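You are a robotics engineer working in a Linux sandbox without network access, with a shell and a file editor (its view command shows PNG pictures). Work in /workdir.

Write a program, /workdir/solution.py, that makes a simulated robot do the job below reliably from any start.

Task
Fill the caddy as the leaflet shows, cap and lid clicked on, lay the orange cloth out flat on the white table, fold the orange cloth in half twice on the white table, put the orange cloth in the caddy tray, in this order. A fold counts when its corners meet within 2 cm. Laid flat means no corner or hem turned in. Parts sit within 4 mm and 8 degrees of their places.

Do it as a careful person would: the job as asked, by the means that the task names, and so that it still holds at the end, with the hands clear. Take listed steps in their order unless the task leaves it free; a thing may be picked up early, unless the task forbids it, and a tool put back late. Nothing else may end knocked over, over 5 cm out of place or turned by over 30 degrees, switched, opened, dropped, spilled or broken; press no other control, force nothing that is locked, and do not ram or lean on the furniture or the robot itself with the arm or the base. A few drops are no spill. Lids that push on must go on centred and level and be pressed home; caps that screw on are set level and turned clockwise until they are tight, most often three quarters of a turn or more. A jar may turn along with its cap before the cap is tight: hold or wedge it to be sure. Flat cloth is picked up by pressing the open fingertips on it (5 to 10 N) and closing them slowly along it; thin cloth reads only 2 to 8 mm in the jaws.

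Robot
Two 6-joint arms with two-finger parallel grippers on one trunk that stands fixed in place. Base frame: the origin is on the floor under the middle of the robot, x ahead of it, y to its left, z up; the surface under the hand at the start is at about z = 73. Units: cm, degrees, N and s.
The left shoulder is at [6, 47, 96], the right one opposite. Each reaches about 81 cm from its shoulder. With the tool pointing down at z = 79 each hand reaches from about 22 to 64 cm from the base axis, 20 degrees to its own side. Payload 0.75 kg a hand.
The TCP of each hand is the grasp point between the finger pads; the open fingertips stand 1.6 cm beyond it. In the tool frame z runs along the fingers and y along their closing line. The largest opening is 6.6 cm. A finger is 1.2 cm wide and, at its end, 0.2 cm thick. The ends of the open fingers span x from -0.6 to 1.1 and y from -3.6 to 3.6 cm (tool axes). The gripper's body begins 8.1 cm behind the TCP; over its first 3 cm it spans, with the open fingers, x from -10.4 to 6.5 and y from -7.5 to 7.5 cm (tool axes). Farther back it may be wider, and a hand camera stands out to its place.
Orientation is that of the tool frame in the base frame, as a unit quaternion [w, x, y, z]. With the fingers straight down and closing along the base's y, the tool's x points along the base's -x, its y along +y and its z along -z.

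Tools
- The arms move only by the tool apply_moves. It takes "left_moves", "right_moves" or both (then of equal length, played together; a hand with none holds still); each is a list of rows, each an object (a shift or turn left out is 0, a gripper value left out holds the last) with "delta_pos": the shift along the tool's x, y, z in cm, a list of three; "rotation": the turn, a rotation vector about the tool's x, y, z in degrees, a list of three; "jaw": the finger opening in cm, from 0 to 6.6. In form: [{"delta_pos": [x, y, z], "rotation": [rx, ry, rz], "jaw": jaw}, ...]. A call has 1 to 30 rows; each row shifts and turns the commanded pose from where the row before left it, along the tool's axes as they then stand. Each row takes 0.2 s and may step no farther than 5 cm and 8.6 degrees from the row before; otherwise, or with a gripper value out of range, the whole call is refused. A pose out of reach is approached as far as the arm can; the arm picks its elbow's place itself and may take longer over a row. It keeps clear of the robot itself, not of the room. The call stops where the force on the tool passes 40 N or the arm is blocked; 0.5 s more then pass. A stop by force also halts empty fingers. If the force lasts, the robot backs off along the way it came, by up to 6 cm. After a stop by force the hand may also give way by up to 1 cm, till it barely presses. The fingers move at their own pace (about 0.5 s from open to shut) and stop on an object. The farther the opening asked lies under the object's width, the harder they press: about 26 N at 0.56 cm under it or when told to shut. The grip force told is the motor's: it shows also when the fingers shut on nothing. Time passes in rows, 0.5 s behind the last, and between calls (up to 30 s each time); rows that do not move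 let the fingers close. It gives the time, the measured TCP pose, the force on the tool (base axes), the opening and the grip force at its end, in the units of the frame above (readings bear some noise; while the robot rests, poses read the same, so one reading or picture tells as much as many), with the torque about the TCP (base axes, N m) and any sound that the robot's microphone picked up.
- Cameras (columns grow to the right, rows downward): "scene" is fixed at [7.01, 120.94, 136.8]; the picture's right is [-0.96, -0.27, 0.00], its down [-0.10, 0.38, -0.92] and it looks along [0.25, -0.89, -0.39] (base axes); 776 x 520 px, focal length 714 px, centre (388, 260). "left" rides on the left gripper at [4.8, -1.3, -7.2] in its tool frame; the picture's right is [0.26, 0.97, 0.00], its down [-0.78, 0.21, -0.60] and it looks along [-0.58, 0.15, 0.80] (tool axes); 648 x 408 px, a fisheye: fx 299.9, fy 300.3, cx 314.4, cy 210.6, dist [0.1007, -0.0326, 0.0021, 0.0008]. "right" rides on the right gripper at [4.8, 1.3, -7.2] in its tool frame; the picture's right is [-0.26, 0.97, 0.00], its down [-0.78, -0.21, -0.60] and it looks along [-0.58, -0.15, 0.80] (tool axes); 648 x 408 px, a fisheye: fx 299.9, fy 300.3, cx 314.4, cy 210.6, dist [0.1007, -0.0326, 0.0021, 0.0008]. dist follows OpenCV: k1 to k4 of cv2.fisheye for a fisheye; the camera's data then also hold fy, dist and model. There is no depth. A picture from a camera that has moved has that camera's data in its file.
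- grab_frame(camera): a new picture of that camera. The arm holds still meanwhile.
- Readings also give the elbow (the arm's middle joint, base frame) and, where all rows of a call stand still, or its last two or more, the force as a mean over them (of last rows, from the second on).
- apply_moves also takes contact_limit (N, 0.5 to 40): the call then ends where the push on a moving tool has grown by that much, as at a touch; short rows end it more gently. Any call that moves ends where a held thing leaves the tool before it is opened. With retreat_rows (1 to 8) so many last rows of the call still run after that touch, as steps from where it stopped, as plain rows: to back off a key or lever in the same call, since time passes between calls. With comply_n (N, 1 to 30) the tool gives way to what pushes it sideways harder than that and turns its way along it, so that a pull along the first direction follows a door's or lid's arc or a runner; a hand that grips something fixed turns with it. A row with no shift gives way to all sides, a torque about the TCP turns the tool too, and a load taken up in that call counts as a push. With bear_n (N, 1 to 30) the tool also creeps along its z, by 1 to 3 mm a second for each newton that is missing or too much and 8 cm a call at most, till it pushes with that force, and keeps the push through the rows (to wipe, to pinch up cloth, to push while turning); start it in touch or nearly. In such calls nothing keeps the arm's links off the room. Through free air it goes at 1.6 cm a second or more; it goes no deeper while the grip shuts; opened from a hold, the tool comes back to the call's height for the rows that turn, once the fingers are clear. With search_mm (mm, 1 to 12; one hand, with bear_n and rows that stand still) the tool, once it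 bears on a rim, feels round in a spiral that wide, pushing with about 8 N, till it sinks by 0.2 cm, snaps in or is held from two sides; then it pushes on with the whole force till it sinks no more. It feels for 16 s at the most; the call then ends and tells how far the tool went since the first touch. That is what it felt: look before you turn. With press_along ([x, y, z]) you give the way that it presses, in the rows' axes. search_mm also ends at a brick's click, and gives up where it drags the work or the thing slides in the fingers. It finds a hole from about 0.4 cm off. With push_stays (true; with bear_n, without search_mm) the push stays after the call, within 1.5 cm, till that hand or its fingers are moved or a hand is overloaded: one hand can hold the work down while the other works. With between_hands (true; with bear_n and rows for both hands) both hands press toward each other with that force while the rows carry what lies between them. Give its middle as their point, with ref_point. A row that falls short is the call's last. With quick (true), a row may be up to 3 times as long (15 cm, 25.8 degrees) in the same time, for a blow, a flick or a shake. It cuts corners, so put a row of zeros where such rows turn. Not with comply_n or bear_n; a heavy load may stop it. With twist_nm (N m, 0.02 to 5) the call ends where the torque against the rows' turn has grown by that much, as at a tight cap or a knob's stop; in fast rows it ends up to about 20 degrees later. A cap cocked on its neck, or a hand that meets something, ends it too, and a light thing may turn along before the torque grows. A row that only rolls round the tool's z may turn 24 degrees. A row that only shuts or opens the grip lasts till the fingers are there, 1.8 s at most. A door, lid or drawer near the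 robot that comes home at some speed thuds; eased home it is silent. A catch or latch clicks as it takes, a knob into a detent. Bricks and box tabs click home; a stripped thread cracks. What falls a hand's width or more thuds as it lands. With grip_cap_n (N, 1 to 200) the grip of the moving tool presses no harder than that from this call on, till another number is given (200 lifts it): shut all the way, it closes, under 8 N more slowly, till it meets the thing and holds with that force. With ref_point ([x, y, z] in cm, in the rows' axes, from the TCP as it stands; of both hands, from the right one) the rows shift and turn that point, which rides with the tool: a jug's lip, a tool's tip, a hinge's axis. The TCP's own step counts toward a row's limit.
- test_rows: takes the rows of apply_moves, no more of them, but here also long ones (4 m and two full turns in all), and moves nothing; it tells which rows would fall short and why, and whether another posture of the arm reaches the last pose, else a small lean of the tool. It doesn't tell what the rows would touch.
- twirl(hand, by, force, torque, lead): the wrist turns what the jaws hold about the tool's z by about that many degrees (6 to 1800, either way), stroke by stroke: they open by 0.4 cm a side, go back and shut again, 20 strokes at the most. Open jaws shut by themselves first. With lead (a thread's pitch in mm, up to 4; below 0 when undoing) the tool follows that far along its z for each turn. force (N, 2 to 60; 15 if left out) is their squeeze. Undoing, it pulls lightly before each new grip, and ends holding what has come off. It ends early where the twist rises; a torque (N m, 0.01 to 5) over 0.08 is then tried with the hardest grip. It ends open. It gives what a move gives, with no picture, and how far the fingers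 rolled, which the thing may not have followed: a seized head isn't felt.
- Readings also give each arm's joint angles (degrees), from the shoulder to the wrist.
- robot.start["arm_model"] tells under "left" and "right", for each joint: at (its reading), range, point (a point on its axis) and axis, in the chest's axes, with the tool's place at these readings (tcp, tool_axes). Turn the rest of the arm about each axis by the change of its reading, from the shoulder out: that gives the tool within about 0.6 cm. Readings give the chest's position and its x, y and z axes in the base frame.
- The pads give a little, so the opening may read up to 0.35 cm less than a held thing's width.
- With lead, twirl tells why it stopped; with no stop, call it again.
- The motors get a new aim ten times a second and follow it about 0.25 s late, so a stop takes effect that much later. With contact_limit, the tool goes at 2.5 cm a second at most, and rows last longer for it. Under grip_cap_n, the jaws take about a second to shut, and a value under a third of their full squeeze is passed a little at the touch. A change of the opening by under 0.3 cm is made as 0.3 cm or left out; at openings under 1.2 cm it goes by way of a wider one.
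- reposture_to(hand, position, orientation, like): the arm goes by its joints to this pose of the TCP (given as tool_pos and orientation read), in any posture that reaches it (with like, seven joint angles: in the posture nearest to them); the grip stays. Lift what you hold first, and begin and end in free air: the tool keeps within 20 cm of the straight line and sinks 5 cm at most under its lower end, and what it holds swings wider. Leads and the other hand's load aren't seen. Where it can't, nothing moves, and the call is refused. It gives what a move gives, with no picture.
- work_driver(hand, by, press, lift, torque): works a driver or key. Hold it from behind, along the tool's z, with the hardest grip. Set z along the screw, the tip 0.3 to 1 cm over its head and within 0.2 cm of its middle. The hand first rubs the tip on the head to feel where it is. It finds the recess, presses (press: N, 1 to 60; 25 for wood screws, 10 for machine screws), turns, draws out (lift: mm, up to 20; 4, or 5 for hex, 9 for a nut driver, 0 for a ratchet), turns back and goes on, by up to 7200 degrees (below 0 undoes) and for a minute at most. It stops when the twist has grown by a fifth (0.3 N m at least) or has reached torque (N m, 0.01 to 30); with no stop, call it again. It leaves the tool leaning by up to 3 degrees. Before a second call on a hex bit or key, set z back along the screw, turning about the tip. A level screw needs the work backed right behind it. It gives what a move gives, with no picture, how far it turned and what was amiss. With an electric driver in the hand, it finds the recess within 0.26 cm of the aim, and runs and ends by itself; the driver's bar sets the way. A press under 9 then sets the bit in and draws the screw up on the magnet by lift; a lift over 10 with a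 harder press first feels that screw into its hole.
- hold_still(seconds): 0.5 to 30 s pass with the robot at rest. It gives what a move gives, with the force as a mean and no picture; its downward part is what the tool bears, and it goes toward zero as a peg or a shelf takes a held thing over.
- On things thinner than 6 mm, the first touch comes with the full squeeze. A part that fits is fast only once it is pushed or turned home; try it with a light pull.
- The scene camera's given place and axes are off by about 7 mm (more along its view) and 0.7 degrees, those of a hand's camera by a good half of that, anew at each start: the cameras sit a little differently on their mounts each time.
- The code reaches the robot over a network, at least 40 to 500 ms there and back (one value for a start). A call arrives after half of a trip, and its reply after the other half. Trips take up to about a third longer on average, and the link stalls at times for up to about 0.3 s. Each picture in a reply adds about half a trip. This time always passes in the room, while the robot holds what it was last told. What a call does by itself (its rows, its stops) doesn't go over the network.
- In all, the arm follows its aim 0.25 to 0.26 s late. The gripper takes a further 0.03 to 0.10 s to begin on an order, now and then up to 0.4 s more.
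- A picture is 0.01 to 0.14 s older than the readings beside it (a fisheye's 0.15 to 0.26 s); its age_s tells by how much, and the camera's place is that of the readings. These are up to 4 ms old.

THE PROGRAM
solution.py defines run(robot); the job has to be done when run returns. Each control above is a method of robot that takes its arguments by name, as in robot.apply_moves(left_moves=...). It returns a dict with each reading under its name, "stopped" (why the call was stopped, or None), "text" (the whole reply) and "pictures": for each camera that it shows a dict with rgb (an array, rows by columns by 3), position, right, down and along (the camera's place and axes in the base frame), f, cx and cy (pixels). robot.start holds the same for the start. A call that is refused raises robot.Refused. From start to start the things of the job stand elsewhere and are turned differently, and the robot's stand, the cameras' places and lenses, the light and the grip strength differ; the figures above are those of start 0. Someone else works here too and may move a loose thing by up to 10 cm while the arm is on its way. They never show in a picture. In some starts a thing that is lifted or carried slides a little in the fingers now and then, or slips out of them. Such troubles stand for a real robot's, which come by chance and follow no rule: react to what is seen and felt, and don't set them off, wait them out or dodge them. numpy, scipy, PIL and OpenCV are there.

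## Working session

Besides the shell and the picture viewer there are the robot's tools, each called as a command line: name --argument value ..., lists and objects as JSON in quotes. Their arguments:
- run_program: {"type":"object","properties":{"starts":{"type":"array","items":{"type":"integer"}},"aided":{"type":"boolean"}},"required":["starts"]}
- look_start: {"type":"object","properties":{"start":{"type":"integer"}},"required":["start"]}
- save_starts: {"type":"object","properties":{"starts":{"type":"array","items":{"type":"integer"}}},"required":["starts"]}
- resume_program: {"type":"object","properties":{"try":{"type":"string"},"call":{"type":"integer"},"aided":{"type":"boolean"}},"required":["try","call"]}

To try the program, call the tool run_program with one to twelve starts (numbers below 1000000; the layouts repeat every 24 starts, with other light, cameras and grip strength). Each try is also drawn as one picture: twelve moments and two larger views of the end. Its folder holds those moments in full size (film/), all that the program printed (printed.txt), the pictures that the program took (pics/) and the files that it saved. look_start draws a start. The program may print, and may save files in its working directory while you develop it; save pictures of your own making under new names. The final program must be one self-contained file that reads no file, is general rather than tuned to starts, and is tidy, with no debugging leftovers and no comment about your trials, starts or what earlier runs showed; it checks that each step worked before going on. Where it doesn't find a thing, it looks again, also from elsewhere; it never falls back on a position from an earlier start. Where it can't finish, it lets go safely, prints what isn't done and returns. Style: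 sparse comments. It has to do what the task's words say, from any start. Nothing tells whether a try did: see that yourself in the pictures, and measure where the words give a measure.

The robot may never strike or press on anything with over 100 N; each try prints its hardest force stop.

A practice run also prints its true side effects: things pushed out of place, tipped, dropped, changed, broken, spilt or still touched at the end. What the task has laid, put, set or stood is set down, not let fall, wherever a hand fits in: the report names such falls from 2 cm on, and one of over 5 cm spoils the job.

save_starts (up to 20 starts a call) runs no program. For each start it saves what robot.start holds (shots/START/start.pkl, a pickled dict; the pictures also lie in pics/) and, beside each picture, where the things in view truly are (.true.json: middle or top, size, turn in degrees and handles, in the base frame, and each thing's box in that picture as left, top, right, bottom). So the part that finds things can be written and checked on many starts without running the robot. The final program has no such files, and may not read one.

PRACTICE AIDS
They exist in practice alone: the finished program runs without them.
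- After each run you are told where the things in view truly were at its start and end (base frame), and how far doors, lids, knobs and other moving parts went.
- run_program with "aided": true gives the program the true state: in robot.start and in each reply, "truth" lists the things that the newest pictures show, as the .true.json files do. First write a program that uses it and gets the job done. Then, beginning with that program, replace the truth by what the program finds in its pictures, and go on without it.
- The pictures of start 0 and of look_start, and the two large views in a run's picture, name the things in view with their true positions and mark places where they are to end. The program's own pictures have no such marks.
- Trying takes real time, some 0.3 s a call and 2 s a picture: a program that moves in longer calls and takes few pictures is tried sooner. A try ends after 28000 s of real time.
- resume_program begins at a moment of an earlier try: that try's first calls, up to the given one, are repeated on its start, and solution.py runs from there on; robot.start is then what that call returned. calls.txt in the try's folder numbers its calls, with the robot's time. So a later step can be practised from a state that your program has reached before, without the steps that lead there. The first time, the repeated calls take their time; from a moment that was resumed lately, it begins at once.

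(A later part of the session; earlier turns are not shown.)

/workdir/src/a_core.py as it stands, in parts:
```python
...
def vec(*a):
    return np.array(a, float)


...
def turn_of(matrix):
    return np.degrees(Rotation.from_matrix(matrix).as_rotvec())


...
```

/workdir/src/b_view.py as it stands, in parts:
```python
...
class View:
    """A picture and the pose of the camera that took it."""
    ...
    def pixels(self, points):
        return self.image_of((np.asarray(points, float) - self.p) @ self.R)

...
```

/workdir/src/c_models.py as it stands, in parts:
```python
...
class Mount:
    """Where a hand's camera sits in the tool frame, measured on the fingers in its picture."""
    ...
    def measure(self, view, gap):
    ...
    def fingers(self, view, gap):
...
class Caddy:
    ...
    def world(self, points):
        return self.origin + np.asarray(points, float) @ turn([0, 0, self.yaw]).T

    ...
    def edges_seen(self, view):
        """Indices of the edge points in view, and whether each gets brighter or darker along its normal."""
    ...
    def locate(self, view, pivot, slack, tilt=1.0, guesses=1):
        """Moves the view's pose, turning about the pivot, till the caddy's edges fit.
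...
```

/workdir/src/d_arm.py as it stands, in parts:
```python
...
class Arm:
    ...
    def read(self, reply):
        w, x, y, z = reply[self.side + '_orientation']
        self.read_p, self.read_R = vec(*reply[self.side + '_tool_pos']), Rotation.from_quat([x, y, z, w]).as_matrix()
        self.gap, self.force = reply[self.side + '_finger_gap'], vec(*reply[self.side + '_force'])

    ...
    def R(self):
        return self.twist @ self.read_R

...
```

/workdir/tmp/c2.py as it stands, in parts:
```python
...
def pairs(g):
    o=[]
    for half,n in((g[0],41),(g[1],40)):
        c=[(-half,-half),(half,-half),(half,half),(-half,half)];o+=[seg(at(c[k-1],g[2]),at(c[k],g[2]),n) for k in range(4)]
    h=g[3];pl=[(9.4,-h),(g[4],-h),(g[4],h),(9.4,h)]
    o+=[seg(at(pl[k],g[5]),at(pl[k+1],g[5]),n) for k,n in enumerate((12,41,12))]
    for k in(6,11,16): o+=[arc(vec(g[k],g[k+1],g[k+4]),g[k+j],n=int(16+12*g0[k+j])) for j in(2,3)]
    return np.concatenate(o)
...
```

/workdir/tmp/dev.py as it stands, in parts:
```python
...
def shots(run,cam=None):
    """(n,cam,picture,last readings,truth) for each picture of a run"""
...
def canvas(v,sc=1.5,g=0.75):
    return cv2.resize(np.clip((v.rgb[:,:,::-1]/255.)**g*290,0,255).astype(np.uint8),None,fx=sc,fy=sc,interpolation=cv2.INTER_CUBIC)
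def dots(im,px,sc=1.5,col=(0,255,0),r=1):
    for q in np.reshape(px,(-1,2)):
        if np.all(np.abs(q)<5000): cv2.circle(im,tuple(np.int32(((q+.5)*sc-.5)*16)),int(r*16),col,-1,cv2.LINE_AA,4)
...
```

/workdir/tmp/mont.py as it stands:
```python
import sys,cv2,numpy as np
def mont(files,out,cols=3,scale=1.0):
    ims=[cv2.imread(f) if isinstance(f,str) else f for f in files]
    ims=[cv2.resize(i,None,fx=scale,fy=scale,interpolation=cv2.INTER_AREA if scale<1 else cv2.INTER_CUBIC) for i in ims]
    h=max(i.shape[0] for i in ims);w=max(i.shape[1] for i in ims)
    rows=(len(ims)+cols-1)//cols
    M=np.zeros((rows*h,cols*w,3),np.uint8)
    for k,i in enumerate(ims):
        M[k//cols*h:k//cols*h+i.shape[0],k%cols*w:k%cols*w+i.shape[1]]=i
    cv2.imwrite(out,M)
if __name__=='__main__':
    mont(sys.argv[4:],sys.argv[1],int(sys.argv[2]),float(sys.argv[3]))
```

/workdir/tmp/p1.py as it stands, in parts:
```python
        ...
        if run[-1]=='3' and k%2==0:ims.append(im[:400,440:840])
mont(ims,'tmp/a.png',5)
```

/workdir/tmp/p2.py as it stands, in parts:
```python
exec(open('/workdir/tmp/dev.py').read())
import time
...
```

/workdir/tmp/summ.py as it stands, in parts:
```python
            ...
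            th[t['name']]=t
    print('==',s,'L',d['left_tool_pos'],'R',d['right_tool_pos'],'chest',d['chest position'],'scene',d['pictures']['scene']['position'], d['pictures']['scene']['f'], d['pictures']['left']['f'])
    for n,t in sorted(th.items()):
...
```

run_program --starts '[0,3,7,9,16,19]' --aided true

```text
start 0: the program ran to its end; ended at 63 s after 36 calls; force stops 1, the hardest at 40 N; side effects: none; picture: runs/007_start0/film.png
truly, at the start (base frame, cm): screen spray middle [31.5, -15.2, 77.8], turned 131.0 degrees; dust brush middle [28.4, -21.0, 79.1], turned -84.0 degrees; putty tin middle [28.5, -33.4, 74.8], turned -22.0 degrees; spray cap middle [34.3, 11.9, 74.5], turned 134.0 degrees; putty lid middle [36.2, -3.2, 73.6], turned 49.0 degrees; orange cloth middle [53.6, 0.9, 74.7], its own corners [[44.5, 8.4, 74.0], [47.2, 2.6, 73.1], [54.4, -11.3, 73.1], [58.9, 3.6, 75.0]], 30% lying open; white table top [56.8, 28.0, 73.0], turned -90.0 degrees; caddy tray top [45.3, -25.0, 73.6], turned -90.0 degrees; brush stand middle [28.4, -21.0, 74.2], turned -84.0 degrees; cleaning caddy middle [48.2, -25.0, 74.8], turned -90.0 degrees; leaflet middle [77.2, -3.2, 86.3], turned -91.0 degrees; green t-shirt middle [50.2, 49.2, 76.5], its own corners (two of the hem, then the upper outer ends) [[52.6, 43.1, 73.1], [47.9, 48.2, 73.1], [51.2, 59.9, 73.1], [54.0, 51.6, 73.1]], the middle of its top edge [52.3, 50.7, 80.7], 17% lying open
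truly, at the end (base frame, cm): screen spray middle [31.5, -15.2, 77.8], turned 131.0 degrees; dust brush middle [28.4, -21.0, 79.1], turned -84.0 degrees; putty tin middle [28.5, -33.4, 74.8], turned -22.0 degrees; spray cap middle [34.3, 11.9, 74.5], turned 134.0 degrees; putty lid middle [36.2, -3.2, 73.6], turned 49.0 degrees; orange cloth middle [53.6, 0.9, 74.6], its own corners [[44.5, 8.3, 74.0], [47.2, 2.6, 73.1], [53.4, -10.9, 73.3], [59.5, 3.4, 75.4]], 31% lying open; white table top [56.8, 28.0, 73.0], turned -90.0 degrees; caddy tray top [45.3, -25.0, 73.6], turned -90.0 degrees; green t-shirt middle [50.2, 49.2, 76.5], its own corners (two of the hem, then the upper outer ends) [[52.6, 43.1, 73.1], [47.9, 48.2, 73.1], [51.2, 59.9, 73.1], [54.0, 51.6, 73.1]], the middle of its top edge [52.3, 50.7, 80.7], 17% lying open; brush stand middle [28.4, -21.0, 74.2], turned -84.0 degrees; cleaning caddy middle [48.2, -25.0, 74.8], turned -90.0 degrees; folded green t-shirt middle [43.2, 81.2, 76.1], turned -89.0 degrees
caddy 3 [ 45.67 -26.01  73.  ] -0.5 R [ 1.93  0.66 -5.04] [ 0.07  1.2  -0.88]
L True [ 1.08 -2.44 -3.48] [ 0.38 -1.04  0.01]
pinch right [54.3 -9.3] lean 8 -> [55.04 -9.26 72.02] gap 0.0
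12 STOP right hand out of re
hang k 2 tip [ 53.33   6.09 110.24] gap 0.0 d [40.88 35.78 37.37 37.81]
14 STOP right hand out of re
16 STOP right hand out of re
lay [ 53.8 -11.2  73.2  58.9   3.5  75.   44.5   8.3  74.   47.2   2.6  73.1] 0.31 diag 21.6
pinch right [53.8 -9.2] lean 8 -> [53.92 -8.55 71.93] gap 0.0
21 STOP right hand out of re
hang k 2 tip [ 52.86   7.49 111.21] gap 0.0 d [42.14 36.65 38.14 38.84]
23 STOP right hand out of re
24 STOP stopped in row 3 (right hand): the arm was blocked; the commanded pose is now the measured one
25 STOP stopped in row 2 (right hand): the arm was blocked; the commanded pose is now the measured one
26 STOP stopped in row 3 (right hand): the arm was blocked; the commanded pose is now the measured one
lay [ 53.4 -10.9  73.3  59.5   3.4  75.4  44.5   8.3  74.   47.2   2.6  73.1] 0.31 diag 21.2
28 STOP stopped in row 4 (right hand): the arm was blocked; the commanded pose is now the measured one
29 STOP stopped in row 4 (right hand): the force on the tool passed its limit at 40 N (the readings are from after the stop); the commanded pose is now the measured one
pinch right [53.4 -8.9] lean 8 -> [47.95  1.55 86.61] gap 3.0
30 STOP right hand out of re
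hang k 2 tip [47.94  1.56 86.58] gap 3.0 d [19.02 16.19 14.68 13.54]
32 STOP stopped in row 3 (right hand): the arm was blocked; the commanded pose is now the measured one
34 STOP right hand out of re
lay [ 53.4 -10.9  73.3  59.5   3.4  75.4  44.5   8.3  74.   47.2   2.6  73.1] 0.31 diag 21.2

start 3: the program ran to its end; ended at 91 s after 36 calls; force stops 0; side effects: none; picture: runs/007_start3/film.png
truly, at the start (base frame, cm): screen spray middle [38.6, -0.6, 77.8], turned -166.0 degrees; dust brush middle [35.6, -30.5, 79.1], turned -90.0 degrees; putty tin middle [36.0, -37.6, 74.8], turned -133.0 degrees; spray cap middle [44.0, -13.2, 74.5], turned -169.0 degrees; putty lid middle [34.1, -23.5, 73.6], turned 7.0 degrees; orange cloth middle [55.2, -5.3, 75.1], its own corners [[46.6, -1.1, 73.1], [49.5, -5.8, 73.1], [62.3, -12.0, 73.1], [53.9, 0.9, 73.1]], 22% lying open; white table top [61.8, 23.0, 73.0], turned -90.0 degrees; caddy tray top [50.3, -30.0, 73.6], turned -90.0 degrees; brush stand middle [35.6, -30.5, 74.2], turned -90.0 degrees; cleaning caddy middle [53.2, -30.0, 74.8], turned -90.0 degrees
truly, at the end (base frame, cm): screen spray middle [38.6, -0.6, 77.8], turned -166.0 degrees; dust brush middle [35.6, -30.5, 79.1], turned -90.0 degrees; putty tin middle [36.0, -37.6, 74.8], turned -133.0 degrees; spray cap middle [44.0, -13.2, 74.5], turned -169.0 degrees; putty lid middle [34.1, -23.5, 73.6], turned 7.0 degrees; orange cloth middle [55.0, 0.8, 73.9], its own corners [[51.1, -16.6, 73.6], [51.9, -0.4, 73.1], [53.1, 16.6, 73.1], [49.8, 0.7, 73.1]], 41% lying open; white table top [61.8, 23.0, 73.0], turned -90.0 degrees; caddy tray top [50.3, -30.0, 73.6], turned -90.0 degrees; green t-shirt middle [55.2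, 44.1, 76.5], its own corners (two of the hem, then the upper outer ends) [[57.6, 38.1, 73.1], [52.9, 43.2, 73.1], [56.2, 54.9, 73.1], [59.1, 46.6, 73.1]], the middle of its top edge [57.4, 45.7, 80.7], 17% lying open; brush stand middle [35.6, -30.5, 74.2], turned -90.0 degrees; cleaning caddy middle [53.2, -30.0, 74.8], turned -90.0 degrees
caddy 3 [ 50.45 -29.91  73.  ] -0.8 R [ 1.16  1.9  -0.99] [-0.15 -0.3   0.77]
L True [0.36 3.8  1.92] [ 1.16  1.17 -0.93]
pinch right [48.4 -2. ] lean 13 -> [49.21 -1.63 74.1 ] gap 0.19
12 STOP right hand out of re
hang k 0 tip [ 51.72  12.63 113.98] gap 0.19 d [ 2.91 20.53 32.23 20.38]
lay [ 50.6 -16.6  73.4  54.2   6.2  74.8  60.2  10.7  73.2  52.3   6.7  73.9] 0.27 diag 28.9
pinch right [ 51.2 -14.7] lean 0 -> [ 52.03 -13.72  73.87] gap 0.19
21 STOP right hand out of re
hang k 0 tip [ 52.34  12.2  114.84] gap 0.17 d [ 3.65 18.84 30.2  18.46]
lay [ 53.  -20.1  73.6  50.6  -3.   73.1  54.7  14.   73.1  49.3   0.4  73.1] 0.37 diag 34.1
pinch right [ 53.2 -18.1] lean 0 -> [ 54.01 -17.19  73.9 ] gap 0.17
30 STOP right hand out of re
hang k 0 tip [ 52.26  12.73 115.35] gap 0.15 d [ 2.68 22.14 33.78 21.62]
lay [ 51.1 -16.6  73.6  51.9  -0.4  73.1  53.1  16.6  73.1  49.8   0.7  73.1] 0.41 diag 33.3

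start 7: the program ran to its end; ended at 105 s after 36 calls; force stops 0; side effects: none; picture: runs/007_start7/film.png
truly, at the start (base frame, cm): screen spray middle [38.8, -2.5, 77.8], turned 122.0 degrees; dust brush middle [30.2, -44.2, 79.1], turned -100.0 degrees; putty tin middle [34.1, -26.0, 74.8], turned -35.0 degrees; spray cap middle [29.4, -38.5, 74.5], turned 106.0 degrees; putty lid middle [31.4, -15.3, 73.6], turned 161.0 degrees; orange cloth middle [52.0, -16.9, 74.4], its own corners [[41.6, -10.9, 73.6], [46.9, -16.3, 73.1], [56.1, -26.4, 73.1], [56.2, -12.1, 75.6]], 31% lying open; white table top [56.8, 13.0, 73.0], turned -90.0 degrees; caddy tray top [45.3, -40.0, 73.6], turned -90.0 degrees; brush stand middle [30.2, -44.2, 74.2], turned -100.0 degrees; cleaning caddy middle [48.2, -40.0, 74.8], turned -90.0 degrees; green t-shirt middle [50.2, 34.1, 76.5], its own corners (two of the hem, then the upper outer ends) [[52.6, 28.1, 73.1], [47.9, 33.2, 73.1], [51.2, 44.9, 73.1], [54.1, 36.6, 73.1]], the middle of its top edge [52.4, 35.7, 80.7], 17% lying open
truly, at the end (base frame, cm): screen spray middle [38.8, -2.5, 77.8], turned 122.0 degrees; dust brush middle [30.2, -44.2, 79.1], turned -100.0 degrees; putty tin middle [34.1, -26.0, 74.8], turned -35.0 degrees; spray cap middle [29.4, -38.5, 74.5], turned 106.0 degrees; putty lid middle [31.4, -15.3, 73.6], turned 161.0 degrees; orange cloth middle [50.1, -17.2, 74.0], its own corners [[59.1, -20.0, 73.1], [46.6, -16.6, 76.0], [53.4, -7.5, 73.1], [46.2, -3.4, 74.3]], 38% lying open; white table top [56.8, 13.0, 73.0], turned -90.0 degrees; caddy tray top [45.2, -41.8, 73.6], turned -92.0 degrees; green t-shirt middle [50.2, 34.1, 76.5], its own corners (two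 of the hem, then the upper outer ends) [[52.6, 28.1, 73.1], [47.9, 33.2, 73.1], [51.2, 44.9, 73.1], [54.1, 36.6, 73.1]], the middle of its top edge [52.4, 35.7, 80.7], 17% lying open; folded green t-shirt middle [43.3, 66.2, 76.1], turned -89.0 degrees; folded green t-shirt middle [44.1, 66.7, 74.0], turned -91.0 degrees; cleaning caddy middle [48.1, -41.9, 74.8], turned -92.0 degrees; brush stand middle [30.2, -44.2, 74.2], turned -100.0 degrees
caddy 3 [ 45.69 -41.84  73.  ] -5.1 R [ 5.27  0.87 -4.35] [-0.66  1.05  0.79]
L True [ 1.97 -0.84 -3.49] [0.62 0.67 2.57]
pinch right [ 43.3 -11.9] lean 0 -> [ 44.   -11.81  73.73] gap 0.0
hang k 0 tip [ 52.4    2.87 116.49] gap 0.0 d [47.37 47.68 52.47 44.  ]
lay [ 40.2 -11.7  73.1  46.8 -16.1  73.1  56.1 -26.4  73.1  56.4 -11.5  75.1] 0.34 diag 21.7
pinch right [ 42.1 -12.4] lean 0 -> [ 42.18 -12.6   73.67] gap 0.0
hang k 0 tip [ 52.11   2.78 116.55] gap 0.0 d [47.31 47.42 52.49 44.08]
lay [ 40.5 -12.2  73.2  46.  -15.2  73.1  56.1 -26.4  73.1  56.4 -11.3  75. ] 0.34 diag 21.1
pinch right [ 42.4 -12.9] lean 0 -> [ 42.31 -13.21  73.77] gap 0.7
hang k 0 tip [ 52.14   3.12 116.38] gap 0.15 d [ 9.57 13.07 31.18 27.24]
lay [ 59.1 -20.   73.1  46.6 -16.6  76.   53.4  -7.5  73.1  46.2  -3.4  74.3] 0.38 diag 13.7

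start 9: the program ran to its end; ended at 96 s after 36 calls; force stops 0; side effects: none; picture: runs/007_start9/film.png
truly, at the start (base frame, cm): screen spray middle [31.4, -27.0, 77.8], turned -32.0 degrees; dust brush middle [28.9, -36.9, 79.1], turned -80.0 degrees; putty tin middle [30.3, -44.1, 74.8], turned -168.0 degrees; spray cap middle [33.3, 2.5, 74.5], turned -54.0 degrees; putty lid middle [35.8, -19.7, 73.6], turned -5.0 degrees; orange cloth middle [53.0, -12.6, 75.1], its own corners [[47.0, -4.6, 73.4], [48.3, -11.4, 73.1], [56.7, -22.2, 73.1], [53.6, -8.9, 73.1]], 20% lying open; white table top [56.8, 18.0, 73.0], turned -90.0 degrees; caddy tray top [45.3, -35.0, 73.6], turned -90.0 degrees; brush stand middle [28.9, -36.9, 74.2], turned -80.0 degrees; cleaning caddy middle [48.2, -35.0, 74.8], turned -90.0 degrees; green t-shirt middle [50.2, 39.1, 76.5], its own corners (two of the hem, then the upper outer ends) [[52.6, 33.1, 73.1], [47.9, 38.2, 73.1], [51.2, 49.9, 73.1], [54.1, 41.6, 73.1]], the middle of its top edge [52.4, 40.7, 80.7], 17% lying open
truly, at the end (base frame, cm): screen spray middle [31.4, -27.0, 77.8], turned -32.0 degrees; dust brush middle [28.9, -36.9, 79.1], turned -80.0 degrees; putty tin middle [30.3, -44.1, 74.8], turned -168.0 degrees; spray cap middle [33.3, 2.5, 74.5], turned -54.0 degrees; putty lid middle [35.8, -19.7, 73.6], turned -5.0 degrees; orange cloth middle [51.2, -7.0, 73.9], its own corners [[50.3, -20.1, 75.9], [51.4, -6.1, 73.1], [44.0, 5.8, 73.1], [57.4, -7.2, 73.1]], 37% lying open; white table top [56.8, 18.0, 73.0], turned -90.0 degrees; caddy tray top [45.3, -35.0, 73.6], turned -90.0 degrees; green t-shirt middle [50.2, 39.1, 76.5], its own corners (two of the hem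, then the upper outer ends) [[52.6, 33.1, 73.1], [47.9, 38.2, 73.1], [51.2, 49.9, 73.1], [54.1, 41.6, 73.1]], the middle of its top edge [52.4, 40.7, 80.7], 17% lying open; folded green t-shirt middle [43.3, 71.2, 76.1], turned -89.0 degrees; folded green t-shirt middle [44.1, 71.7, 74.0], turned -91.0 degrees; cleaning caddy middle [48.2, -35.0, 74.8], turned -90.0 degrees; brush stand middle [28.9, -36.9, 74.2], turned -80.0 degrees
caddy 3 [ 45.4  -34.73  73.  ] -0.7 R [-2.45 -1.19  3.81] [0.   0.01 0.87]
L True [ 0.45  0.55 -1.5 ] [0.65 0.63 0.03]
pinch right [48.2 -6.2] lean 2 -> [48.61 -6.23 74.18] gap 0.0
hang k 0 tip [ 51.88  10.17 116.48] gap 0.0 d [46.2  48.59 54.39 47.31]
lay [ 46.2  -6.8  73.1  46.9 -15.6  73.1  59.4 -25.5  73.1  51.3 -15.4  75.1] 0.26 diag 22.9
pinch right [47.3 -8.5] lean 0 -> [47.48 -8.54 74.13] gap 0.0
hang k 0 tip [ 52.29  10.2  116.45] gap 0.0 d [46.88 50.73 56.61 48.53]
lay [ 43.5 -13.2  73.1  47.4 -21.4  73.1  59.4 -25.6  73.1  51.4 -22.8  74. ] 0.24 diag 20.2
pinch right [ 45.  -14.5] lean 0 -> [ 44.97 -14.49  74.11] gap 0.74
hang k 0 tip [ 52.06  10.23 116.55] gap 0.2 d [ 1.41 24.04 33.6  21.75]
lay [ 50.3 -20.1  75.9  51.4  -6.1  73.1  44.    5.8  73.1  57.4  -7.2  73.1] 0.37 diag 26.8

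start 16: the program ran to its end; ended at 86 s after 37 calls; force stops 0; side effects: none; picture: runs/007_start16/film.png
truly, at the start (base frame, cm): screen spray middle [39.3, -8.4, 77.8], turned 169.0 degrees; dust brush middle [29.3, -40.8, 79.1], turned -86.0 degrees; putty tin middle [28.6, -49.4, 74.8], turned 105.0 degrees; spray cap middle [35.4, -26.9, 74.5], turned -126.0 degrees; putty lid middle [33.4, -14.6, 73.6], turned 94.0 degrees; orange cloth middle [52.8, -12.6, 74.7], its own corners [[43.6, -7.6, 73.1], [46.2, -14.8, 73.1], [59.7, -20.9, 73.1], [50.9, -5.0, 73.1]], 25% lying open; white table top [56.8, 13.0, 73.0], turned -90.0 degrees; caddy tray top [45.3, -40.0, 73.6], turned -90.0 degrees; brush stand middle [29.3, -40.8, 74.2], turned -86.0 degrees; cleaning caddy middle [48.2, -40.0, 74.8], turned -90.0 degrees; leaflet middle [74.4, -22.7, 86.3], turned -92.0 degrees
truly, at the end (base frame, cm): screen spray middle [39.3, -8.4, 77.8], turned 169.0 degrees; dust brush middle [29.3, -40.8, 79.1], turned -86.0 degrees; putty tin middle [28.6, -49.4, 74.8], turned 105.0 degrees; spray cap middle [35.4, -26.9, 74.5], turned -126.0 degrees; putty lid middle [33.4, -14.6, 73.6], turned 94.0 degrees; orange cloth middle [51.9, -11.7, 73.9], its own corners [[51.6, -23.7, 75.5], [58.9, -4.7, 73.1], [48.5, 1.1, 73.2], [64.0, -9.1, 73.2]], 44% lying open; white table top [56.8, 13.0, 73.0], turned -90.0 degrees; caddy tray top [45.3, -40.0, 73.6], turned -90.0 degrees; brush stand middle [29.3, -40.8, 74.2], turned -86.0 degrees; cleaning caddy middle [48.2, -40.0, 74.8], turned -90.0 degrees; green t-shirt middle [50.2, 34.1, 76.5], its own corners (two of the hem, then the upper outer ends) [[52.6, 28.1, 73.1], [47.9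, 33.2, 73.1], [51.2, 44.9, 73.1], [54.1, 36.6, 73.1]], the middle of its top edge [52.4, 35.7, 80.7], 17% lying open
caddy 3 [ 45.39 -39.96  73.  ] -1.0 R [-0.3  -0.29  1.19] [-0.07  0.01  0.82]
L True [ 1.72 -0.92 -4.83] [ 1.02  0.69 -0.22]
pinch right [45.4 -8.6] lean 0 -> [45.93 -8.46 74.09] gap 0.0
hang k 0 tip [ 52.1    4.76 116.66] gap 0.0 d [45.91 48.16 51.13 44.39]
lay [ 43.5  -6.9  73.1  46.2 -14.9  73.1  59.7 -20.9  73.1  51.3  -3.7  73.1] 0.26 diag 21.4
pinch right [45.2 -7.9] lean 0 -> [45.12 -7.86 74.1 ] gap 0.18
hang k 0 tip [ 52.09   4.66 116.46] gap 0.18 d [ 2.15 24.62 34.56 21.62]
lay [ 51.6 -23.7  75.5  59.   -4.7  73.1  49.5   2.2  73.1  64.   -9.2  73.2] 0.44 diag 26.1
pinch left [49.9  0.2] lean 18 -> [50.08 -0.59 73.09] gap 0.0
31 STOP left hand out of rea
hang k 2 tip [ 51.11  -9.61 109.34] gap 0.0 d [37.78 38.37 36.66 37.39]
33 STOP left hand out of rea
35 STOP left hand out of rea
lay [ 48.5   1.1  73.2  64.   -9.1  73.2  51.6 -23.7  75.5  58.9  -4.7  73.1] 0.44 diag 25.1

start 19: the program ran to its end; ended at 101 s after 38 calls; force stops 0; side effects: none; picture: runs/007_start19/film.png
truly, at the start (base frame, cm): screen spray middle [44.4, 4.5, 77.8], turned -12.0 degrees; dust brush middle [31.7, -28.9, 79.1], turned -64.0 degrees; putty tin middle [31.7, -37.2, 74.8], turned 13.0 degrees; spray cap middle [38.5, -12.7, 74.5], turned 100.0 degrees; putty lid middle [28.3, -10.8, 73.6], turned 115.0 degrees; orange cloth middle [53.8, -1.9, 74.4], its own corners [[42.4, -0.8, 73.6], [47.5, -5.6, 73.1], [62.9, -6.4, 73.1], [63.6, 6.7, 73.2]], 31% lying open; white table top [56.8, 23.0, 73.0], turned -90.0 degrees; caddy tray top [45.3, -30.0, 73.6], turned -90.0 degrees; brush stand middle [31.7, -28.9, 74.2],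 turned -64.0 degrees; cleaning caddy middle [48.2, -30.0, 74.8], turned -90.0 degrees; leaflet middle [75.0, -19.2, 86.3], turned -97.0 degrees
truly, at the end (base frame, cm): screen spray middle [44.2, 4.8, 77.8], turned -14.0 degrees; dust brush middle [31.7, -28.9, 79.1], turned -64.0 degrees; putty tin middle [31.7, -37.2, 74.8], turned 13.0 degrees; spray cap middle [38.5, -12.7, 74.5], turned 100.0 degrees; putty lid middle [28.3, -10.8, 73.6], turned 115.0 degrees; orange cloth middle [52.1, 8.1, 74.0], its own corners [[45.0, -1.2, 73.2], [54.9, 11.0, 73.1], [52.6, 18.3, 73.1], [53.5, 0.1, 73.6]], 34% lying open; white table top [56.8, 23.0, 73.0], turned -90.0 degrees; caddy tray top [45.3, -30.0, 73.6], turned -90.0 degrees; green t-shirt middle [50.2, 44.1, 76.5], its own corners (two of the hem, then the upper outer ends) [[52.6, 38.1, 73.1], [47.9, 43.2, 73.1], [51.2, 54.9, 73.1], [54.1, 46.6, 73.1]], the middle of its top edge [52.4, 45.7, 80.7], 17% lying open; brush stand middle [31.7, -28.9, 74.2], turned -64.0 degrees; folded green t-shirt middle [43.3, 76.2, 76.1], turned -89.0 degrees; cleaning caddy middle [48.2, -30.0, 74.8], turned -90.0 degrees; folded green t-shirt middle [44.1, 76.7, 74.0], turned -91.0 degrees
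caddy 3 [ 45.36 -29.79  73.  ] -0.9 R [-1.08 -0.52  0.28] [0.   0.09 0.82]
L True [-0.02 -0.1  -0.08] [0.3  0.32 0.19]
pinch right [44.4 -1. ] lean 5 -> [44.75 -0.71 74.11] gap 0.84
12 STOP right hand out of re
hang k 0 tip [ 51.44  13.41 114.73] gap 0.24 d [ 2.66 21.11 32.99 19.58]
lay [ 49.5 -15.5  73.9  53.6   7.1  75.3  52.1  11.4  73.1  58.4   0.5  73.1] 0.32 diag 27.0
pinch left [52.1  9.4] lean 5 -> [52.44  8.72 73.55] gap 0.62
hang k 2 tip [ 52.01  -8.57 117.03] gap 0.16 d [10.16 27.1  28.07 12.7 ]
lay [52.6 18.3 73.1 53.5  0.1 73.5 46.  -2.4 73.1 54.9 11.  73. ] 0.33 diag 21.7
pinch right [47.  -0.7] lean 12 -> [47.92  0.54 74.29] gap 0.0
32 STOP right hand out of re
hang k 0 tip [ 51.83  13.6  114.02] gap 0.0 d [43.95 41.11 41.19 42.64]
lay [45.  -1.2 73.2 54.9 11.  73.1 52.6 18.3 73.1 53.5  0.1 73.6] 0.34 diag 20.9
```

```bash
cd /workdir && cat > tmp/cal.py <<'E'
exec(open('/workdir/tmp/dev.py').read())
ims=[]
for run in sys.argv[1:]:
    S=shots(run,'right')[:3]
    M=Mount('right'); cad=None
    for n,cam,p,r,T in S:
        v=View(p); M.measure(v,r['right_finger_gap'])
        q=r['right_orientation']; R=Rotation.from_quat([q[1],q[2],q[3],q[0]]).as_matrix(); P=vec(*r['right_tool_pos'])
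        v.p,v.R=P+R@M.p,R@M.R; v.clear&=~M.fingers(v,6.6)
        t=T['caddy tray']; cad=Caddy(t['top'][:2],t['yaw']+90)
        sh=cad.locate(v,P,3,3.5,8)
        tR=v.R@M.R.T; tp=v.p-tR@M.p
        print(run[-7:],n,'share %.2f %d'%sh,'mount %.2f'%M.share,M.p-M.told_p,turn_of(M.R@M.told_R.T),'E',turn_of(tR@R.T),'e',tp-P,'P',P)
        im=canvas(v,1); k,_=cad.edges_seen(v); dots(im,v.pixels(cad.world(cad.pairs[k,0])),1,r=0.6); ims.append(im)
mont(ims[:6],'tmp/a.png',3,1.0)
E
python3 tmp/cal.py runs/007_start{0,3,9,16,19}
```

```text
_start0 0 share 0.80 408 mount 0.92 [-0.3  -0.11 -0.23] [ 0.24 -0.05 -0.16] E [ 4.02  0.32 -4.03] e [-0.51  0.44  0.33] P [ 36.12 -20.95 100.69]
_start0 4 share 0.79 354 mount 0.92 [-0.3  -0.11 -0.23] [ 0.24 -0.05 -0.16] E [ 4.26 -0.88 -4.73] e [-0.3   0.18  0.34] P [ 37.11 -33.51  94.5 ]
_start0 6 share 0.71 201 mount 0.92 [-0.3  -0.11 -0.23] [ 0.24 -0.05 -0.16] E [ 4.06  0.81 -3.38] e [-1.91  2.3   1.16] P [ 37.25 -10.03  94.6 ]
_start3 0 share 0.76 341 mount 0.78 [-0.42  0.55 -0.13] [-0.   -0.11 -0.16] E [ 0.81  1.94 -0.13] e [-0.02 -0.    0.37] P [ 35.22 -30.89 100.45]
_start3 4 share 0.72 324 mount 0.88 [-0.41  0.55 -0.12] [ 0.   -0.17 -0.16] E [ 1.72  1.2  -0.27] e [ 0.   -0.23  0.14] P [ 41.43 -39.75  94.98]
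_start3 6 share 0.75 233 mount 0.88 [-0.41  0.55 -0.12] [ 0.   -0.17 -0.16] E [ 1.1   1.9  -0.16] e [-0.5  -0.48  0.74] P [ 43.28 -15.96  94.76]
_start9 0 share 0.74 335 mount 0.88 [-0.54 -0.34  0.88] [-0.08 -0.1   0.05] E [-2.56 -0.09  3.94] e [ 0.   -0.45 -0.09] P [ 34.95 -40.18 102.24]
_start9 4 share 0.74 327 mount 0.88 [-0.54 -0.34  0.88] [-0.08 -0.1   0.05] E [-1.88  1.25  4.93] e [ 0.1  -0.31 -0.12] P [ 37.09 -46.3   95.44]
_start9 6 share 0.76 331 mount 0.88 [-0.54 -0.34  0.88] [-0.08 -0.1   0.05] E [-3.38 -0.72  4.06] e [ 0.35 -0.14  0.37] P [ 39.67 -22.57  94.98]
start16 0 share 0.78 401 mount 0.99 [-0.1   0.14  0.02] [ 0.04  0.05 -0.12] E [-0.77  0.09  1.94] e [-0.   -0.17  0.16] P [ 33.98 -37.39  96.02]
start16 4 share 0.73 331 mount 0.99 [-0.1   0.14  0.02] [ 0.04  0.05 -0.12] E [-0.4   0.74  2.05] e [ 0.02 -0.26  0.23] P [ 36.42 -49.62  94.99]
start16 6 share 0.76 273 mount 0.99 [-0.1   0.14  0.02] [ 0.04  0.05 -0.12] E [-0.31 -0.32  2.16] e [-0.41 -0.16  0.8 ] P [ 38.1  -26.1   94.66]
start19 0 share 0.75 352 mount 0.92 [ 0.06 -0.01  0.2 ] [ 0.01 -0.06  0.16] E [-1.16 -0.29  1.11] e [-0.01 -0.57  0.03] P [ 34.58 -30.4   99.38]
start19 4 share 0.72 327 mount 0.92 [ 0.06 -0.01  0.2 ] [ 0.01 -0.06  0.16] E [-1.02  1.01  1.32] e [ 0.06 -0.25  0.26] P [ 36.29 -39.19  94.85]
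start19 6 share 0.73 270 mount 0.92 [ 0.06 -0.01  0.2 ] [ 0.01 -0.06  0.16] E [-1.15 -0.69  1.25] e [-0.35 -0.23  0.76] P [ 38.27 -16.04  94.66]
```

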